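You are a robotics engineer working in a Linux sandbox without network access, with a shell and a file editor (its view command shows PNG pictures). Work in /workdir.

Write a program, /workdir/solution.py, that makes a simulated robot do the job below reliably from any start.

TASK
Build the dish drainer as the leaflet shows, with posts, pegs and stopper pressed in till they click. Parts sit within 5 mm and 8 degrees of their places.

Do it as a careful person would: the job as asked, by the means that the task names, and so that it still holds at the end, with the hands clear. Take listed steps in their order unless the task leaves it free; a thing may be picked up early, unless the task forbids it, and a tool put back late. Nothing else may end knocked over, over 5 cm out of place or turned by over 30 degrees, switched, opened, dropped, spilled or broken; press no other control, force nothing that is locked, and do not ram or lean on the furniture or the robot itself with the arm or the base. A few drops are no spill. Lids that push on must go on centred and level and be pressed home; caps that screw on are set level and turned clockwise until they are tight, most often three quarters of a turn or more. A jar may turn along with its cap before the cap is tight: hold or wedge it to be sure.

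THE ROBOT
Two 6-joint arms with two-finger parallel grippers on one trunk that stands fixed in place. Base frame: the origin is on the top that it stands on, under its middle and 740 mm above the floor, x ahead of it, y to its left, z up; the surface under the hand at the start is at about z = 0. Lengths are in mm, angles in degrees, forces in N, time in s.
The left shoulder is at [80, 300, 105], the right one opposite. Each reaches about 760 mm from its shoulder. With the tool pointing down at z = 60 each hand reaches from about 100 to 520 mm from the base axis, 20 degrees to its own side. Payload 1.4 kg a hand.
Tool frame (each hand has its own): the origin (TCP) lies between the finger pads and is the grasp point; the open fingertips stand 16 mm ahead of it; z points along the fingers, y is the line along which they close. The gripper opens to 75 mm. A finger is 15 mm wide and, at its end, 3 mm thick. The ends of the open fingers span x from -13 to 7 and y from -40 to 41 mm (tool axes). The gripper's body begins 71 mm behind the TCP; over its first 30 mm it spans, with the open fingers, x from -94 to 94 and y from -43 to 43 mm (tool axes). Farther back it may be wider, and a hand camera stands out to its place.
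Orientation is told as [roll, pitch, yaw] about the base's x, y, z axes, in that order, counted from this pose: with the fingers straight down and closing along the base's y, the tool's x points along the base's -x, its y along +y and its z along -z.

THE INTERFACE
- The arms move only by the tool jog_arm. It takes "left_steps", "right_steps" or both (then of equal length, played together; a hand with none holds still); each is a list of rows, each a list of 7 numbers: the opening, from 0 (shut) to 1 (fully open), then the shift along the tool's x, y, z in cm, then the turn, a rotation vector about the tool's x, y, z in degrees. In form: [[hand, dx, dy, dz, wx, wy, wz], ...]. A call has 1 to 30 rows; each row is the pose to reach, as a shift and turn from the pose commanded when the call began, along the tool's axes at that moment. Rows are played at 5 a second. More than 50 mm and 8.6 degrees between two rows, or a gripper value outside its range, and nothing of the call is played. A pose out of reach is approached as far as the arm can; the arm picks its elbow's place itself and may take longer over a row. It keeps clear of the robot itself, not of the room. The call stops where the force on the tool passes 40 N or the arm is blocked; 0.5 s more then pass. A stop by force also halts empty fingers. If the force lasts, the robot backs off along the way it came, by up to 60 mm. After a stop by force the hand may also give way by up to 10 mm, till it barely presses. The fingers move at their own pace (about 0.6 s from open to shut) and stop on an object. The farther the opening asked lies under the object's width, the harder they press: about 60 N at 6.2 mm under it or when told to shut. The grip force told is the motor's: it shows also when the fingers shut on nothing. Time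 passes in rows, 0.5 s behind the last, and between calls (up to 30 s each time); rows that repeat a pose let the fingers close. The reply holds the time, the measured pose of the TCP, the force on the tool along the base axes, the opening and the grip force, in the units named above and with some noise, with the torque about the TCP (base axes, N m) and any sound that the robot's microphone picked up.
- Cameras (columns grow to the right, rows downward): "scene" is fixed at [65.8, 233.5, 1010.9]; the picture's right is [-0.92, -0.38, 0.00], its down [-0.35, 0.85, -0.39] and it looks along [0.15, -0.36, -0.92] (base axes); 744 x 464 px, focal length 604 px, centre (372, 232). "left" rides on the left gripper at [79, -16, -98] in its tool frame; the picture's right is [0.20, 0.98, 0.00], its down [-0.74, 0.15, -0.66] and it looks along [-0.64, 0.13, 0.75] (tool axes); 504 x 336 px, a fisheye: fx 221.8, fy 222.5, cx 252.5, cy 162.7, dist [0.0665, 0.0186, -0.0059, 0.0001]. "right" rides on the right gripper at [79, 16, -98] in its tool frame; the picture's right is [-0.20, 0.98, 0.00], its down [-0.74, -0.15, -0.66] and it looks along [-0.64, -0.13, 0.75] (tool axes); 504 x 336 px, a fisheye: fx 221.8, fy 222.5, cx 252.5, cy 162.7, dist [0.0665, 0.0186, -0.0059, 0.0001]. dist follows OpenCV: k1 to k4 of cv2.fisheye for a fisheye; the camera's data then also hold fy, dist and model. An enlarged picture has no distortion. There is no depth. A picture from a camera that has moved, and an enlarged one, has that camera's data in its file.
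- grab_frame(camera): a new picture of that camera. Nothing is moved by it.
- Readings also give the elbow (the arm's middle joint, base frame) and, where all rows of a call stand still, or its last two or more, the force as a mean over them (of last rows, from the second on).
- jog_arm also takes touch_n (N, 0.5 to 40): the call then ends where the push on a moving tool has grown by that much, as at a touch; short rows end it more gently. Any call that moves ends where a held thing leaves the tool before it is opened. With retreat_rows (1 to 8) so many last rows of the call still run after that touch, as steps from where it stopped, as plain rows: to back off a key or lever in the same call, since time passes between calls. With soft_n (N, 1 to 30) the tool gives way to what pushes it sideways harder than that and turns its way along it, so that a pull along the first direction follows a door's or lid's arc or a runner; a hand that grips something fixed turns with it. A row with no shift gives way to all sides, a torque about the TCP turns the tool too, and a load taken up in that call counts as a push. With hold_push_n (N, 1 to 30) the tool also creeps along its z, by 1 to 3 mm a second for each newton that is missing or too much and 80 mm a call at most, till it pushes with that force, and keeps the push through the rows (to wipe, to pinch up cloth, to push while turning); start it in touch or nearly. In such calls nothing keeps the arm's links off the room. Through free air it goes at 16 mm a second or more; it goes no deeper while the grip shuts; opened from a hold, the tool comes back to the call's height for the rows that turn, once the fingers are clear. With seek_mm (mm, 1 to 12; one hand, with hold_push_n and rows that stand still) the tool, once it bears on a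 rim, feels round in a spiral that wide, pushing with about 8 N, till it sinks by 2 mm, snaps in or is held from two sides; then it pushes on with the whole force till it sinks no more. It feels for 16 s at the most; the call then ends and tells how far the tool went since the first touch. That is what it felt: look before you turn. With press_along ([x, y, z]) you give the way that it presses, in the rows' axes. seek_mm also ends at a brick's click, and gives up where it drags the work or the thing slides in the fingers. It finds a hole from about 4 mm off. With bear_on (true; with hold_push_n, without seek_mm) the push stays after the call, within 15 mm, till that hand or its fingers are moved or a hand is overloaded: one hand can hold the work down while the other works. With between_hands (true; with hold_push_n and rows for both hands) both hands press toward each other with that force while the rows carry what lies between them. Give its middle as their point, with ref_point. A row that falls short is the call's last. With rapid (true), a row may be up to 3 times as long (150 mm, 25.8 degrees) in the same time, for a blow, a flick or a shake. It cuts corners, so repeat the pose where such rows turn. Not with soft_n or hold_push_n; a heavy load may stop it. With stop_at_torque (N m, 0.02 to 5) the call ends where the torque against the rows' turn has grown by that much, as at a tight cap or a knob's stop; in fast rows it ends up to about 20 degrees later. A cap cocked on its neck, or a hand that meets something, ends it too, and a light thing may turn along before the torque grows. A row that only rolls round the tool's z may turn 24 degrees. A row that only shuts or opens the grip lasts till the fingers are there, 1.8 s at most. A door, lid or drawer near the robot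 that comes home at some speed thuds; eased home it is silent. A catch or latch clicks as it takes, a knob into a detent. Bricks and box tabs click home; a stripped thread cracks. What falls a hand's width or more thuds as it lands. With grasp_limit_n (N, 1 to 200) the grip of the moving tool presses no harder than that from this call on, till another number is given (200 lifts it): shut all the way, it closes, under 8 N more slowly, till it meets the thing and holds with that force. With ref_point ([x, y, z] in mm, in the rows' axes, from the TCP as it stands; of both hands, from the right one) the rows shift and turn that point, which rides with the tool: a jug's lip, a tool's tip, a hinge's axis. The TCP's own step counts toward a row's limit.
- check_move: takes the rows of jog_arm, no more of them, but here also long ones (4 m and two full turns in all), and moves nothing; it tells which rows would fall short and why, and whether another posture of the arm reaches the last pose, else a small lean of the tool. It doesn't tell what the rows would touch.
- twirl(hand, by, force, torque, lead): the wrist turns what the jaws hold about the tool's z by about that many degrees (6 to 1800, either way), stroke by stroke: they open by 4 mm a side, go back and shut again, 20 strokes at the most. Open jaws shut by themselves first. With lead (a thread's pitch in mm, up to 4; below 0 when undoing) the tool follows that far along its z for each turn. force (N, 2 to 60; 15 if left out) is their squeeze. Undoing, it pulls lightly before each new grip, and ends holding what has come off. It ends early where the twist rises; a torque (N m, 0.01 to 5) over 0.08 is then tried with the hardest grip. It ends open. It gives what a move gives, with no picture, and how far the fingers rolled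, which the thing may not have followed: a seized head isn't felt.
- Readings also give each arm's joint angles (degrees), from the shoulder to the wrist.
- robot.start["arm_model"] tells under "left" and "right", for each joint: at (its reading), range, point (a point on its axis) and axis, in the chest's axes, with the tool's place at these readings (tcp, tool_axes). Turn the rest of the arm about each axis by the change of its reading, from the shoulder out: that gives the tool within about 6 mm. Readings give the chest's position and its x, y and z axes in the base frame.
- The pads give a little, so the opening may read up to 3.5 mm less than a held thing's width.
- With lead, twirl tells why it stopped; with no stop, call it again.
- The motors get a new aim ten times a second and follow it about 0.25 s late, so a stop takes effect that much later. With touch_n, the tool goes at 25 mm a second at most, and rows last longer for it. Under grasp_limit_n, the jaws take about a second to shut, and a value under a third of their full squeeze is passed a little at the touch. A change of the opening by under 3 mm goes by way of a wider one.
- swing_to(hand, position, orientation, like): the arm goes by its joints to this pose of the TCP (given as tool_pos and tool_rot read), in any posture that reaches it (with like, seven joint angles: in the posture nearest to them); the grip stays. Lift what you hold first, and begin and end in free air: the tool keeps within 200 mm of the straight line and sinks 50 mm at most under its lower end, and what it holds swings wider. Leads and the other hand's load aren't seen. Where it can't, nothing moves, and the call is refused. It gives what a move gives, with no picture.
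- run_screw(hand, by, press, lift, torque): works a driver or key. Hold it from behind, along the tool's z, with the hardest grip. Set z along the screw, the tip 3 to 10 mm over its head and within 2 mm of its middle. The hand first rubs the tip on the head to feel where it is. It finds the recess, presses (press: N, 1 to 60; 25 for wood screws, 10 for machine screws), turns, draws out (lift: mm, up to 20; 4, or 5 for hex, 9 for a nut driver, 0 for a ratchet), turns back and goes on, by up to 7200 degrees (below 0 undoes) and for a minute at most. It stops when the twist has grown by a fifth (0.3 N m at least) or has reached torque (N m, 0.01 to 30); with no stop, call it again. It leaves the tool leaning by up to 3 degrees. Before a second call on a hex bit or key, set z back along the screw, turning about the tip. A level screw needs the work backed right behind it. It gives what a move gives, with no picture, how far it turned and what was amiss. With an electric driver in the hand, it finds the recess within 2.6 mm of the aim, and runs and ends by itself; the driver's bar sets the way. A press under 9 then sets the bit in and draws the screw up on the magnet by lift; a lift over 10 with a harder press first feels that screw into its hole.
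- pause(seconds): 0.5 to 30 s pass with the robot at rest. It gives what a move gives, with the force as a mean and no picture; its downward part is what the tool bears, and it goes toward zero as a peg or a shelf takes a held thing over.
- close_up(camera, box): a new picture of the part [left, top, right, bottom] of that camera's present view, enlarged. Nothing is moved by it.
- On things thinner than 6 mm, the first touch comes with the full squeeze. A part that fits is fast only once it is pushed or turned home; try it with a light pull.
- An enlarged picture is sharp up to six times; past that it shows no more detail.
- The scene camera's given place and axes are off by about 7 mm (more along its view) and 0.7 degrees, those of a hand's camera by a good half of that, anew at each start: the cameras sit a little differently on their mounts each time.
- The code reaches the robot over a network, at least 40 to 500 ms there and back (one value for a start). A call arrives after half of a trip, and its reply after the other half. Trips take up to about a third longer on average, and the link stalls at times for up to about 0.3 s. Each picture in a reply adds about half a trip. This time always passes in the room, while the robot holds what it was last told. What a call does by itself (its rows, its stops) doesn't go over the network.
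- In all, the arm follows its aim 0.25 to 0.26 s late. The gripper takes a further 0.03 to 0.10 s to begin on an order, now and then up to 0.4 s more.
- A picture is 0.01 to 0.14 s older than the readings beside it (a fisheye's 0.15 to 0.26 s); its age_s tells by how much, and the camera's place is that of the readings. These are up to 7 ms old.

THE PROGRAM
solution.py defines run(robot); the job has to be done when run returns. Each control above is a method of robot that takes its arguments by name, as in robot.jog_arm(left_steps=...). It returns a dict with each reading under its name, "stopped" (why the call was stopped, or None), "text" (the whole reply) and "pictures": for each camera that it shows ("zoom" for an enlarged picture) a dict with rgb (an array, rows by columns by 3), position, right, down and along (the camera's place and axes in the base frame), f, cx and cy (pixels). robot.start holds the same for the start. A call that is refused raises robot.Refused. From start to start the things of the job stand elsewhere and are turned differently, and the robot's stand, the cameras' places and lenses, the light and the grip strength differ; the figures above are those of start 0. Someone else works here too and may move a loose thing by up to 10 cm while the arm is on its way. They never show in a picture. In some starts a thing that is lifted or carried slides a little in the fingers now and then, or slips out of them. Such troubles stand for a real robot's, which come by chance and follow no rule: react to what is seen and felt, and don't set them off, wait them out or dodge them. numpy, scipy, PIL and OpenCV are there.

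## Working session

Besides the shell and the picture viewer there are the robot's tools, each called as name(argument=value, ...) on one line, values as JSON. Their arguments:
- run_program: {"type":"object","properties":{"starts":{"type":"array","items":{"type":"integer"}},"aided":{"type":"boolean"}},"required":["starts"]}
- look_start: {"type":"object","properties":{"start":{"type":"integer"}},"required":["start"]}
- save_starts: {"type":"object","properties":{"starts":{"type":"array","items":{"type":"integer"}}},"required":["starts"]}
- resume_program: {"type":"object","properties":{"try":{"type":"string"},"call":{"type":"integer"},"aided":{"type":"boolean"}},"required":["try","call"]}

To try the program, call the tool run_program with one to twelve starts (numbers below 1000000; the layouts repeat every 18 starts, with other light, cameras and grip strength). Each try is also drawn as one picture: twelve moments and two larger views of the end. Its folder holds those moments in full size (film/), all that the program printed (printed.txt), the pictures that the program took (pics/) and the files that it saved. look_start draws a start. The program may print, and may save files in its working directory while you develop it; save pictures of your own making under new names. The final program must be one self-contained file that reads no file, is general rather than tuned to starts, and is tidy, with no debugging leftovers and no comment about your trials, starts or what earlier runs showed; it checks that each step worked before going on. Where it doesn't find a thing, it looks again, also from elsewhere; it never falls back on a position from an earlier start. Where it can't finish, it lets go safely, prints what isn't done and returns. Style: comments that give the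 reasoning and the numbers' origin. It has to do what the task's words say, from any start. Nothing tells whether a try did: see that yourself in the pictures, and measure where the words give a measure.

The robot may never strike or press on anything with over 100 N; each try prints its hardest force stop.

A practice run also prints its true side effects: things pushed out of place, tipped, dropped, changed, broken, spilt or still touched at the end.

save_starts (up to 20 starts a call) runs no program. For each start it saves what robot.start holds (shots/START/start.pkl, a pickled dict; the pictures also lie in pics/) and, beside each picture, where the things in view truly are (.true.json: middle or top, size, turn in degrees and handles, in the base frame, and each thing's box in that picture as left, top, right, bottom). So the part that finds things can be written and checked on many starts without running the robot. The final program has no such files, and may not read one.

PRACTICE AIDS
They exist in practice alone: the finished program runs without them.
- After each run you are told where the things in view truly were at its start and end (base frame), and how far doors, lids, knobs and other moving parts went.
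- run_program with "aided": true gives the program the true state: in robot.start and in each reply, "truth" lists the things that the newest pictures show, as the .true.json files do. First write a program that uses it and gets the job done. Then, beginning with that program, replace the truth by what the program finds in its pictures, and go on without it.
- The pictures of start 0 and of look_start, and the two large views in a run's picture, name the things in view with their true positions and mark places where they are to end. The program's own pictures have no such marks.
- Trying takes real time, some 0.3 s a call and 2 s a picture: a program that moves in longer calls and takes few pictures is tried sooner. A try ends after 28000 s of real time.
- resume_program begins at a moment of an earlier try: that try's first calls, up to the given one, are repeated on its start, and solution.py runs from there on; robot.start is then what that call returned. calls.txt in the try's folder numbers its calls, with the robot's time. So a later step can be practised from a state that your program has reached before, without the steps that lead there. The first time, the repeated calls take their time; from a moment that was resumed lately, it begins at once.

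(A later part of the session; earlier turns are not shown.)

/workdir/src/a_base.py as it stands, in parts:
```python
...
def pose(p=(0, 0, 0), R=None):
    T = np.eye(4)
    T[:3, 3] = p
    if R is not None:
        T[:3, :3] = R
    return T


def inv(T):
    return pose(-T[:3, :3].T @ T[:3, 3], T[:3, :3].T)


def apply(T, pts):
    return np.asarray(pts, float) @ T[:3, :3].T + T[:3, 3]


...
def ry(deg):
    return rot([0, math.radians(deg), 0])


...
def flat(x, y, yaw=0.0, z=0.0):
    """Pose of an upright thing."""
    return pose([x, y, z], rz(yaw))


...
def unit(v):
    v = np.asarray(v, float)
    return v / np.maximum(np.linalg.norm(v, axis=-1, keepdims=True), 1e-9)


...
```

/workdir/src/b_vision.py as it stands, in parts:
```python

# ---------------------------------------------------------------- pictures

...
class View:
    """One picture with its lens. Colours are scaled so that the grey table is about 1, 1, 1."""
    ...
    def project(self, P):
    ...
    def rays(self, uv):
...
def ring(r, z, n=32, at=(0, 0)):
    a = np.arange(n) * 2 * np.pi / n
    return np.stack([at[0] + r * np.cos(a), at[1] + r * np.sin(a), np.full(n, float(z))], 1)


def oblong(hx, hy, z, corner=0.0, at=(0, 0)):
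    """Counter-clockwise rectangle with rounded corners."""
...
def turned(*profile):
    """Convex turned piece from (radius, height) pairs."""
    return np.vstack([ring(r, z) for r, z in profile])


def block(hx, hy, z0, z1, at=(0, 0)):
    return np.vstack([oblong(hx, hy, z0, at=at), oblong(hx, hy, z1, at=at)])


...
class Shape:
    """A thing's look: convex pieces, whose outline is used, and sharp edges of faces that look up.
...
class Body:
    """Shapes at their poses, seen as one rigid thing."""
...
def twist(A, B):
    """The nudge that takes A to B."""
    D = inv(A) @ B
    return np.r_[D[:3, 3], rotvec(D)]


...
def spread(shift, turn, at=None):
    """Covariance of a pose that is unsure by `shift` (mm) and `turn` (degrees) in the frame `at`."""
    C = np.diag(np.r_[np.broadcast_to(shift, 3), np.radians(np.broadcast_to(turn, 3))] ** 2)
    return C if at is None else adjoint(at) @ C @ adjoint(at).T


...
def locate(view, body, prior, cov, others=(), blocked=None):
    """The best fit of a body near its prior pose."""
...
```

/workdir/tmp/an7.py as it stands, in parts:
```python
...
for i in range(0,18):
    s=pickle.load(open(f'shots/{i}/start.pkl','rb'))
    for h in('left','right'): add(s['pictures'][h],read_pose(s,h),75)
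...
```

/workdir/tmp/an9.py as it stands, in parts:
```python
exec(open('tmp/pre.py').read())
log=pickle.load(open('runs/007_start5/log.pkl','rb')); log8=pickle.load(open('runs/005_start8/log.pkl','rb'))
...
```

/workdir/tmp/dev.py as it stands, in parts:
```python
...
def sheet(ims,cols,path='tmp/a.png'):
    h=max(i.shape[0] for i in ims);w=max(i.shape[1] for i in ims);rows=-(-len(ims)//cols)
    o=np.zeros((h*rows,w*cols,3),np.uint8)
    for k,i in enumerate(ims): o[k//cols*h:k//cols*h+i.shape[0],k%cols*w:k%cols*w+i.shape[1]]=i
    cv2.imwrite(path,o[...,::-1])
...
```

View /workdir/tmp/a.png

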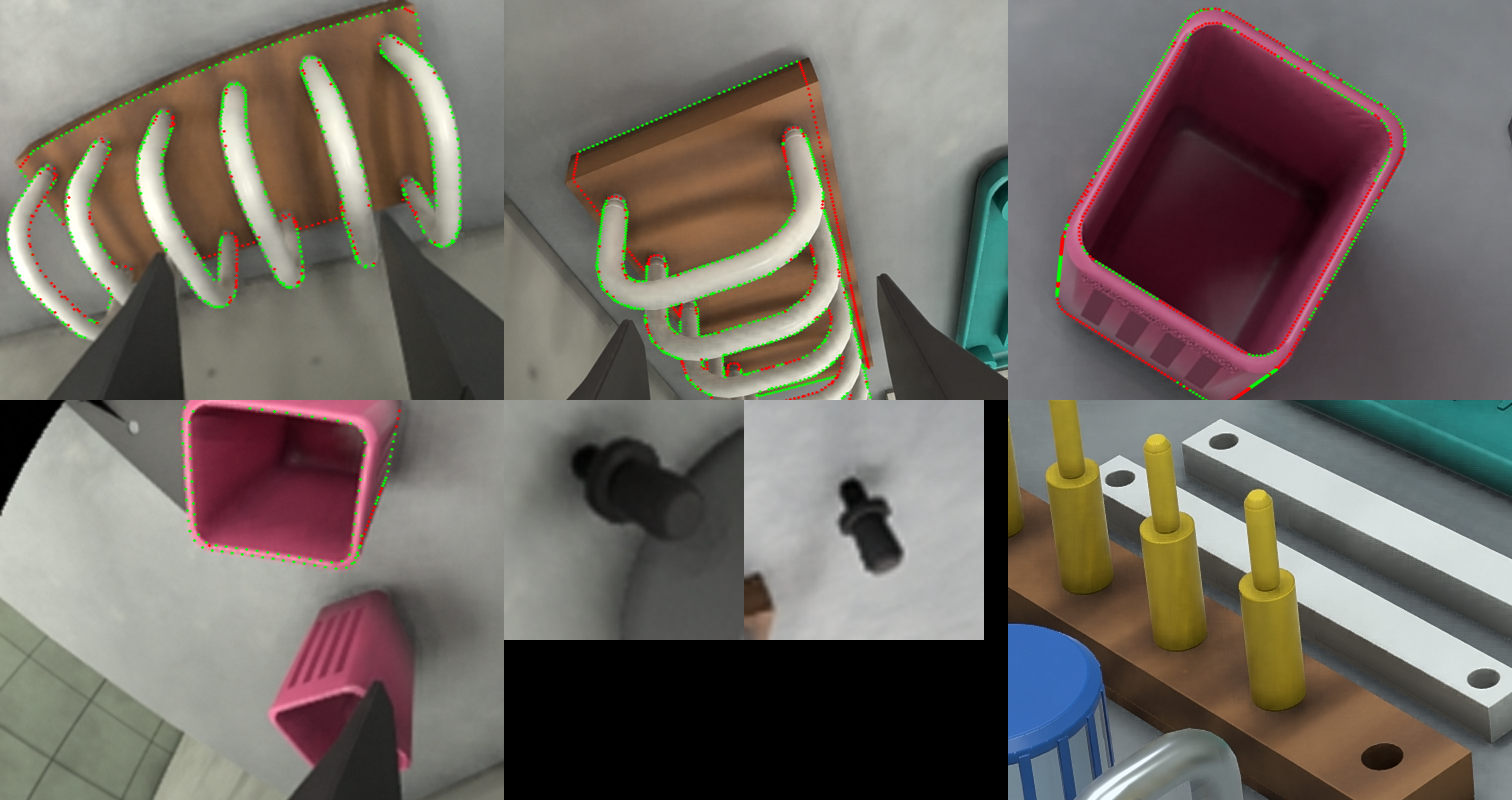

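```bash
cd /workdir; cat > src/c_parts.py <<'E'


# ---------------------------------------------------------------- the kit
# All sizes are in mm, measured in close-ups. A part's origin is the middle of its foot, z is up.
# On the tray, x runs along its length towards the cups.

TRAY_TOP = 21.0   # top of the sockets and of the two hole strips
TRAY_CORNERS = [(sx * 143.0, sy * 83.0) for sx in (1, -1) for sy in (1, -1)]
TRAY_BOSSES = [(51.0, y) for y in (48.0, 0.0, -48.0)]
TRAY_SLOTS = [-118.0 + 27.0 * i for i in range(6)]
TRAY_POCKETS = [(104.0, 34.0), (104.0, -34.0)]
LEG = 40.0        # half the distance between a hoop's legs
PLUG = 14.0       # length of the plug under a post, a peg or the stopper
SHOULDER = 61.0   # height of a seated post's shoulder, which carries the rails
PIN_TOP = 92.0
RAIL = 14.0       # a rail's height; it is 18 wide


def tray_shape():
    faces = []
    for y in (LEG, -LEG):
        faces.append(oblong(79.5, 9, TRAY_TOP, at=(-50.5, y)))
        faces += [ring(4.5, TRAY_TOP, at=(x, y))[::-1] for x in TRAY_SLOTS]
    for at in TRAY_POCKETS:
        faces += [oblong(24.8, 28.8, 16.9, at=at), oblong(22.25, 26.25, 16.9, at=at)[::-1]]
    for at in TRAY_CORNERS + TRAY_BOSSES:
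        faces += [ring(10.4, TRAY_TOP, at=at), ring(5.95, TRAY_TOP, at=at)[::-1]]
    hull = np.vstack([oblong(155, 95, 0, 11.5), oblong(159.8, 99.9, 16.5, 11.5)])
    return Shape('teal', [hull], [(face, 'teal top') for face in faces], low=True)


def hoop_shape():
    half = [(LEG, 19), (LEG, 42), (39.8, 54), (37.3, 63), (32.8, 69.2), (28.2, 72.9), (20, 76.6), (10, 77.2)]
    path = np.array([(0, y, z) for y, z in half] + [(0, -y, z) for y, z in half[::-1]], float)
    a = np.arange(12)[:, None] * np.pi / 6
    rings = [p + 4.95 * (np.cos(a) * [1, 0, 0] + np.sin(a) * np.cross(d, [1, 0, 0]))
             for p, d in zip(path, unit(np.gradient(path, axis=0)))]
    tips = [turned((2.8, 0), (4, 1.5), (4, 19)) + [0, y, 0] for y in (LEG, -LEG)]
    return Shape('white', [np.vstack(rings[i:i + 2]) for i in range(len(rings) - 1)] + tips)


def rail_shape(length):
    holes = [ring(4.85, RAIL, at=(s * (length / 2 - 11), 0))[::-1] for s in (1, -1)]
    faces = [oblong(length / 2, 8.9, RAIL)] + holes
    return Shape('white', [block(length / 2, 9, 0, RAIL)], [(face, 'white') for face in faces], outline=False)


def cup_shape():
    wall = np.vstack([oblong(20.5, 24.5, 0, 4), oblong(22.2, 26.2, 76, 5)])
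    rim = np.vstack([oblong(23, 27, 77, 6.5), oblong(23, 27, 78.5, 6.5), oblong(21.5, 25.5, 80, 5)])
    return Shape('pink', [wall, rim], [(oblong(20.6, 24.6, 78.8, 5)[::-1], 'pink top')])


PLUG_PIECE = turned((3.5, 0), (5, 1.5), (5, PLUG))
SHAPES = {
    'tray': tray_shape(),
    'rack': Shape('wood', [block(106, 53, 0, 20)], low=True),
    'holder': Shape('wood', [block(150, 18, 0, 21)], [(ring(5.5, 21, at=(-132, 0))[::-1], 'wood')], low=True),
    'stopper': Shape('black', [PLUG_PIECE, turned((10, PLUG), (10, 17)), turned((7.5, 17), (7.5, 36), (5.5, 38))]),
    'hoop': hoop_shape(),
    'post': Shape('yellow', [PLUG_PIECE, turned((8.05, PLUG), (8.05, 54)), turned((4.1, 54), (4.1, 82), (2.5, 85))]),
    'peg': Shape('purple', [PLUG_PIECE, turned((8.5, PLUG), (7.1, 99.5), (6, 103), (2.8, 105.8))]),
    'cup': cup_shape(),
    'long rail': rail_shape(308),
    'short rail': rail_shape(188),
}


def finger_pieces(opening):
    """The two fingers in the tool's frame, as the hand camera sees them."""
    tip = np.array([[6.4, -0.1, 14.5], [6.3, 3, 15.6], [-5.4, 0, 14.6], [-5, 3.7, 16]])
    waist = np.array([[6.2, 8, -12], [9.7, 1, -12.1], [-29.4, 0.7, -12.1]])
    root = np.array([[-56.8, 3.1, -58], [6, 27.4, -58], [-10.9, 2, -58], [-58.9, 30, -58]])
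    return [(np.vstack(p) + [0, opening / 2, 0]) * [1, side, 1]
            for side in (1, -1) for p in ((tip, waist), (waist, root))]
E
cat > tmp/pre.py <<'E'
exec(open('src/a_base.py').read()+open('src/b_vision.py').read()+open('src/c_parts.py').read()+open('tmp/dev.py').read())
def truth(i):
    seen={}
    for c in ['scene','left','right']:
        for t in json.load(open(f'shots/{i}/pics/000_{c}.true.json'))['things']: seen[(t['name'],tuple(t['centre']))]=t
    return list(seen.values())
E
cat > tmp/an11.py <<'E'
exec(open('tmp/pre.py').read())
from scipy.optimize import least_squares
def hit(v,C,uv,z):
    d=v.rays(np.array(uv,float))@C[:3,:3].T; return C[:3,3]+d*((z-C[2,3])/d[...,2])[...,None]
ims=[];cams={}
for i in range(18):
    s=pickle.load(open(f'shots/{i}/start.pkl','rb')); v=View(s['pictures']['scene'])
    t=[t for t in truth(i) if t['name']=='drip tray'][0]; W=flat(*t['centre'][:2],t['yaw'])
    f=locate(v,Body(SHAPES['tray']),inv(v.given)@W,spread(6,0.6,inv(W)@v.given)); C=W@inv(f.T); cams[i]=C
    print(i,'%.2f'%f.share,twist(v.given,C)*[1,1,1,57,57,57],v.gain)
    u,w=np.meshgrid(np.arange(420,-800,-3.4),np.arange(760,-100,-3.4))
    uv=v.project(apply(inv(C),np.stack([w,u,0*u],-1))).astype(np.float32)
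    im=cv2.remap(np.clip(v.img*130,0,255).astype(np.uint8),uv,None,cv2.INTER_LINEAR)
    for x in range(0,800,100): cv2.line(im,(0,int((760-x)/3.4)),(6,int((760-x)/3.4)),(255,0,0))
    for y in range(-800,500,100): cv2.line(im,(int((420-y)/3.4),0),(int((420-y)/3.4),6),(255,0,0))
    cv2.putText(im,str(i),(8,245),0,0.5,(255,255,0)); ims.append(im)
pickle.dump(cams,open('tmp/cams.pkl','wb'))
sheet([ims[k] for k in (1,3,4,6,7,9,11,13,14,15,16,17)],4)
for i,pts in ((1,[(272,197),(468,157),(224,77),(431,14)]),(6,[(344,139),(509,160),(348,19),(537,53)])):
    s=pickle.load(open(f'shots/{i}/start.pkl','rb')); v=View(s['pictures']['scene']); C=cams[i]
    def f(p):
        T=flat(p[0],p[1],p[2])@pose(R=ry(p[3])); return (v.project(apply(inv(C)@T,[[0,p[4]/2,0],[0,-p[4]/2,0],[0,p[4]/2,p[5]],[0,-p[4]/2,p[5]]]))-pts).ravel()
    r=least_squares(f,[550,-100,0,20,420,300]); print(r.x,r.fun)
E
python3 tmp/an11.py
```

```text
0 0.97 [-4.42 -0.37  0.85  0.32  0.33  0.37] [115.68 126.72 130.21]
1 0.90 [-0.21  0.24  8.25 -0.66  0.36  0.25] [155.28 157.22 153.43]
2 0.80 [-3.67  1.98  8.79 -0.65 -0.11 -0.62] [158.12 162.39 158.16]
3 0.62 [ 0.93  1.13  2.16 -0.35  0.31 -0.08] [135.05 142.53 145.35]
4 0.73 [ 1.62  0.03 -5.89  0.36  0.55  0.01] [172.06 177.77 173.53]
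5 0.78 [-5.81  2.34 -0.62 -0.1  -0.5   0.11] [132.   140.   139.61]
6 0.82 [ 4.45 -1.32 -1.87  0.13  1.03 -0.6 ] [139.33 156.68 164.98]
7 0.56 [ 1.51 -1.05  3.36 -0.    0.45  0.32] [157.28 160.8  159.79]
8 0.83 [ 6.   -4.65 11.97 -0.14  1.12  0.24] [135.08 139.97 142.38]
9 0.59 [-0.95  0.18 -0.9  -0.23 -0.02 -0.42] [104.02 107.46 107.79]
10 0.86 [-3.43  0.72 -5.46  0.14 -0.32 -0.73] [158.71 172.26 182.69]
11 0.84 [-0.64 -2.64  9.13  0.08 -0.51 -0.42] [192.34 196.41 196.54]
12 0.90 [ 0.53  2.15 -4.63 -0.01  0.41  0.21] [169.29 172.86 172.74]
13 0.88 [-0.31 -0.07  4.47 -0.48  0.08 -0.23] [160.64 158.8  150.47]
14 0.94 [ 2.14 -0.99 -0.11 -0.01  0.24  0.15] [153.02 156.79 155.48]
15 0.59 [-0.34 -2.58  1.36  0.38 -0.24 -0.19] [144.31 144.25 145.94]
16 0.60 [-3.01 -1.1   6.52  0.13 -0.27 -0.69] [125.81 139.77 146.28]
17 0.56 [-3.09 -5.26 20.3   0.22 -0.52  0.39] [137.3  139.26 137.6 ]
[ 513.99 -150.32   -2.48   64.29  477.86  306.28] [-2.18  8.72 -3.68 -7.27  3.04 -5.24  2.48  3.76]
[ 520.01 -310.6     5.74   51.15  450.42  280.72] [-3.62 -1.75 -1.61  1.    2.86  4.1   1.79 -3.43]
```

View /workdir/tmp/a.png

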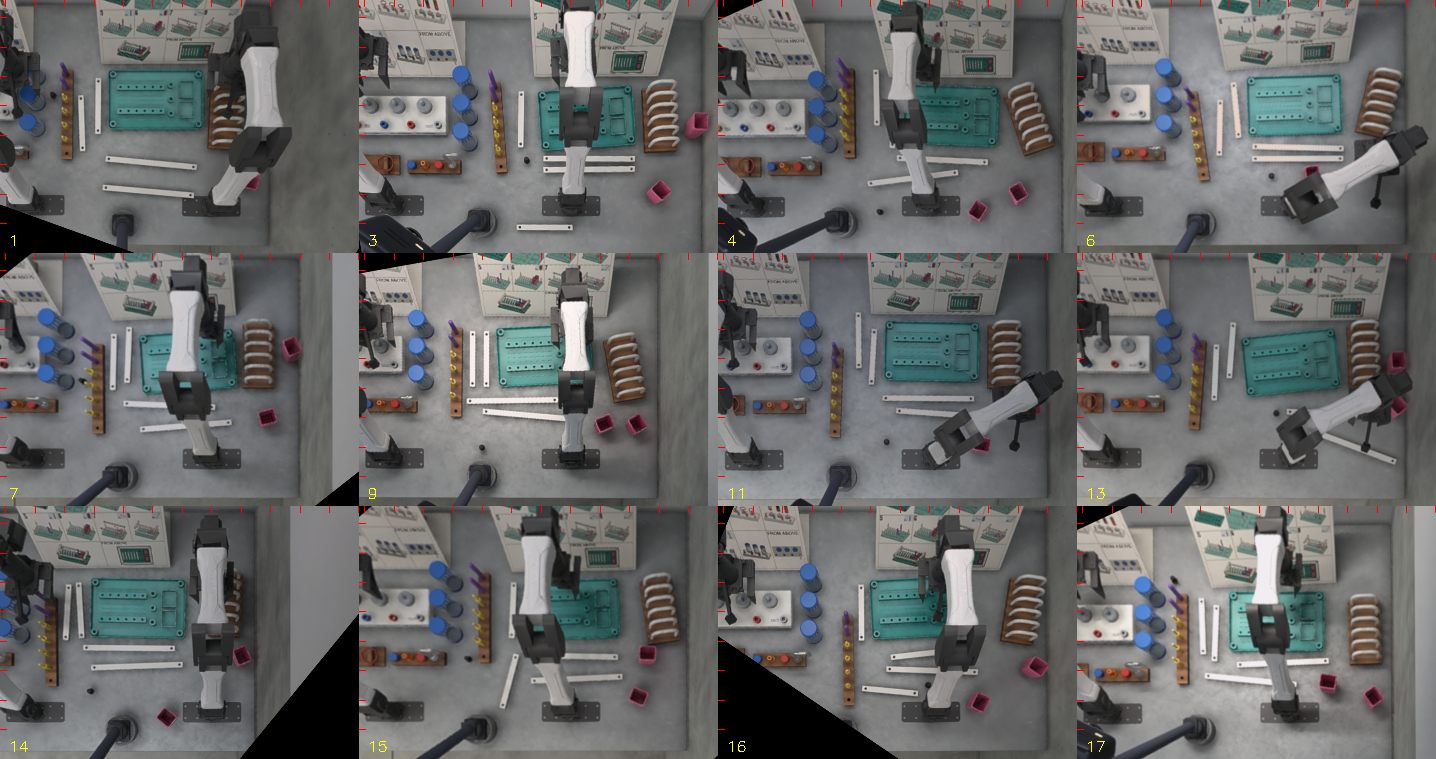

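```bash
cd /workdir; ls; ls src tmp runs; cat src/a_base.py
```

```text
pics
runs
shots
solution.py
src
start0
tmp
runs:
002_start0
003_start8
004_start0
005_start8
006_start5
007_start5

src:
a_base.py
b_vision.py
c_parts.py

tmp:
D5.pkl
P.pkl
P2.pkl
S1.py
a.png
all0.png
all1.png
an1.py
an10.py
an11.py
an2.py
an3.py
an4.py
an5.py
an6.py
an7.py
an8.py
an9.py
b.png
cams.pkl
dev.py
exp1.py
exp2.py
kin0.py
leaf.png
pre.py
res5.pkl
res5b.pkl
res5c.pkl
import math
import numpy as np
import cv2
from scipy.spatial.transform import Rotation
from scipy.ndimage import map_coordinates

# ---------------------------------------------------------------- rigid motions


def rot(vec):
    """Rotation matrix of a rotation vector in radians."""
    return cv2.Rodrigues(np.asarray(vec, float).reshape(3, 1))[0]


def rotvec(R):
    return Rotation.from_matrix(R[:3, :3]).as_rotvec()


def pose(p=(0, 0, 0), R=None):
    T = np.eye(4)
    T[:3, 3] = p
    if R is not None:
        T[:3, :3] = R
    return T


def inv(T):
    return pose(-T[:3, :3].T @ T[:3, 3], T[:3, :3].T)


def apply(T, pts):
    return np.asarray(pts, float) @ T[:3, :3].T + T[:3, 3]


def rz(deg):
    return rot([0, 0, math.radians(deg)])


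def ry(deg):
    return rot([0, math.radians(deg), 0])


def rx(deg):
    return rot([math.radians(deg), 0, 0])


def flat(x, y, yaw=0.0, z=0.0):
    """Pose of an upright thing."""
    return pose([x, y, z], rz(yaw))


def yaw_of(T):
    return math.degrees(math.atan2(T[1, 0], T[0, 0]))


def wrap(deg, period=360.0):
    return (deg + period / 2) % period - period / 2


def unit(v):
    v = np.asarray(v, float)
    return v / np.maximum(np.linalg.norm(v, axis=-1, keepdims=True), 1e-9)


def gap(A, B):
    """Distance (mm) and angle (degrees) between two poses."""
    return (float(np.linalg.norm(A[:3, 3] - B[:3, 3])),
            math.degrees(np.linalg.norm(rotvec(A[:3, :3].T @ B[:3, :3]))))


def blend(A, B, s):
    R = A[:3, :3] @ rot(s * rotvec(A[:3, :3].T @ B[:3, :3]))
    return pose(A[:3, 3] + s * (B[:3, 3] - A[:3, 3]), R)


def raised(T, dz):
    return pose([0, 0, dz]) @ T


DOWN = np.diag([-1.0, 1.0, -1.0])  # the tool's axes at roll = pitch = yaw = 0


def read_pose(reply, hand):
    R = Rotation.from_euler('xyz', reply[hand + '_tool_rot'], degrees=True).as_matrix()
    return pose(reply[hand + '_tool_pos'], R @ DOWN)


def tool_pose(p, yaw, lean=0.0):
    """Tool at p with its back towards heading `yaw`; `lean` swings the fingers that way."""
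    return pose(p, rz(yaw) @ ry(-lean) @ DOWN)
```

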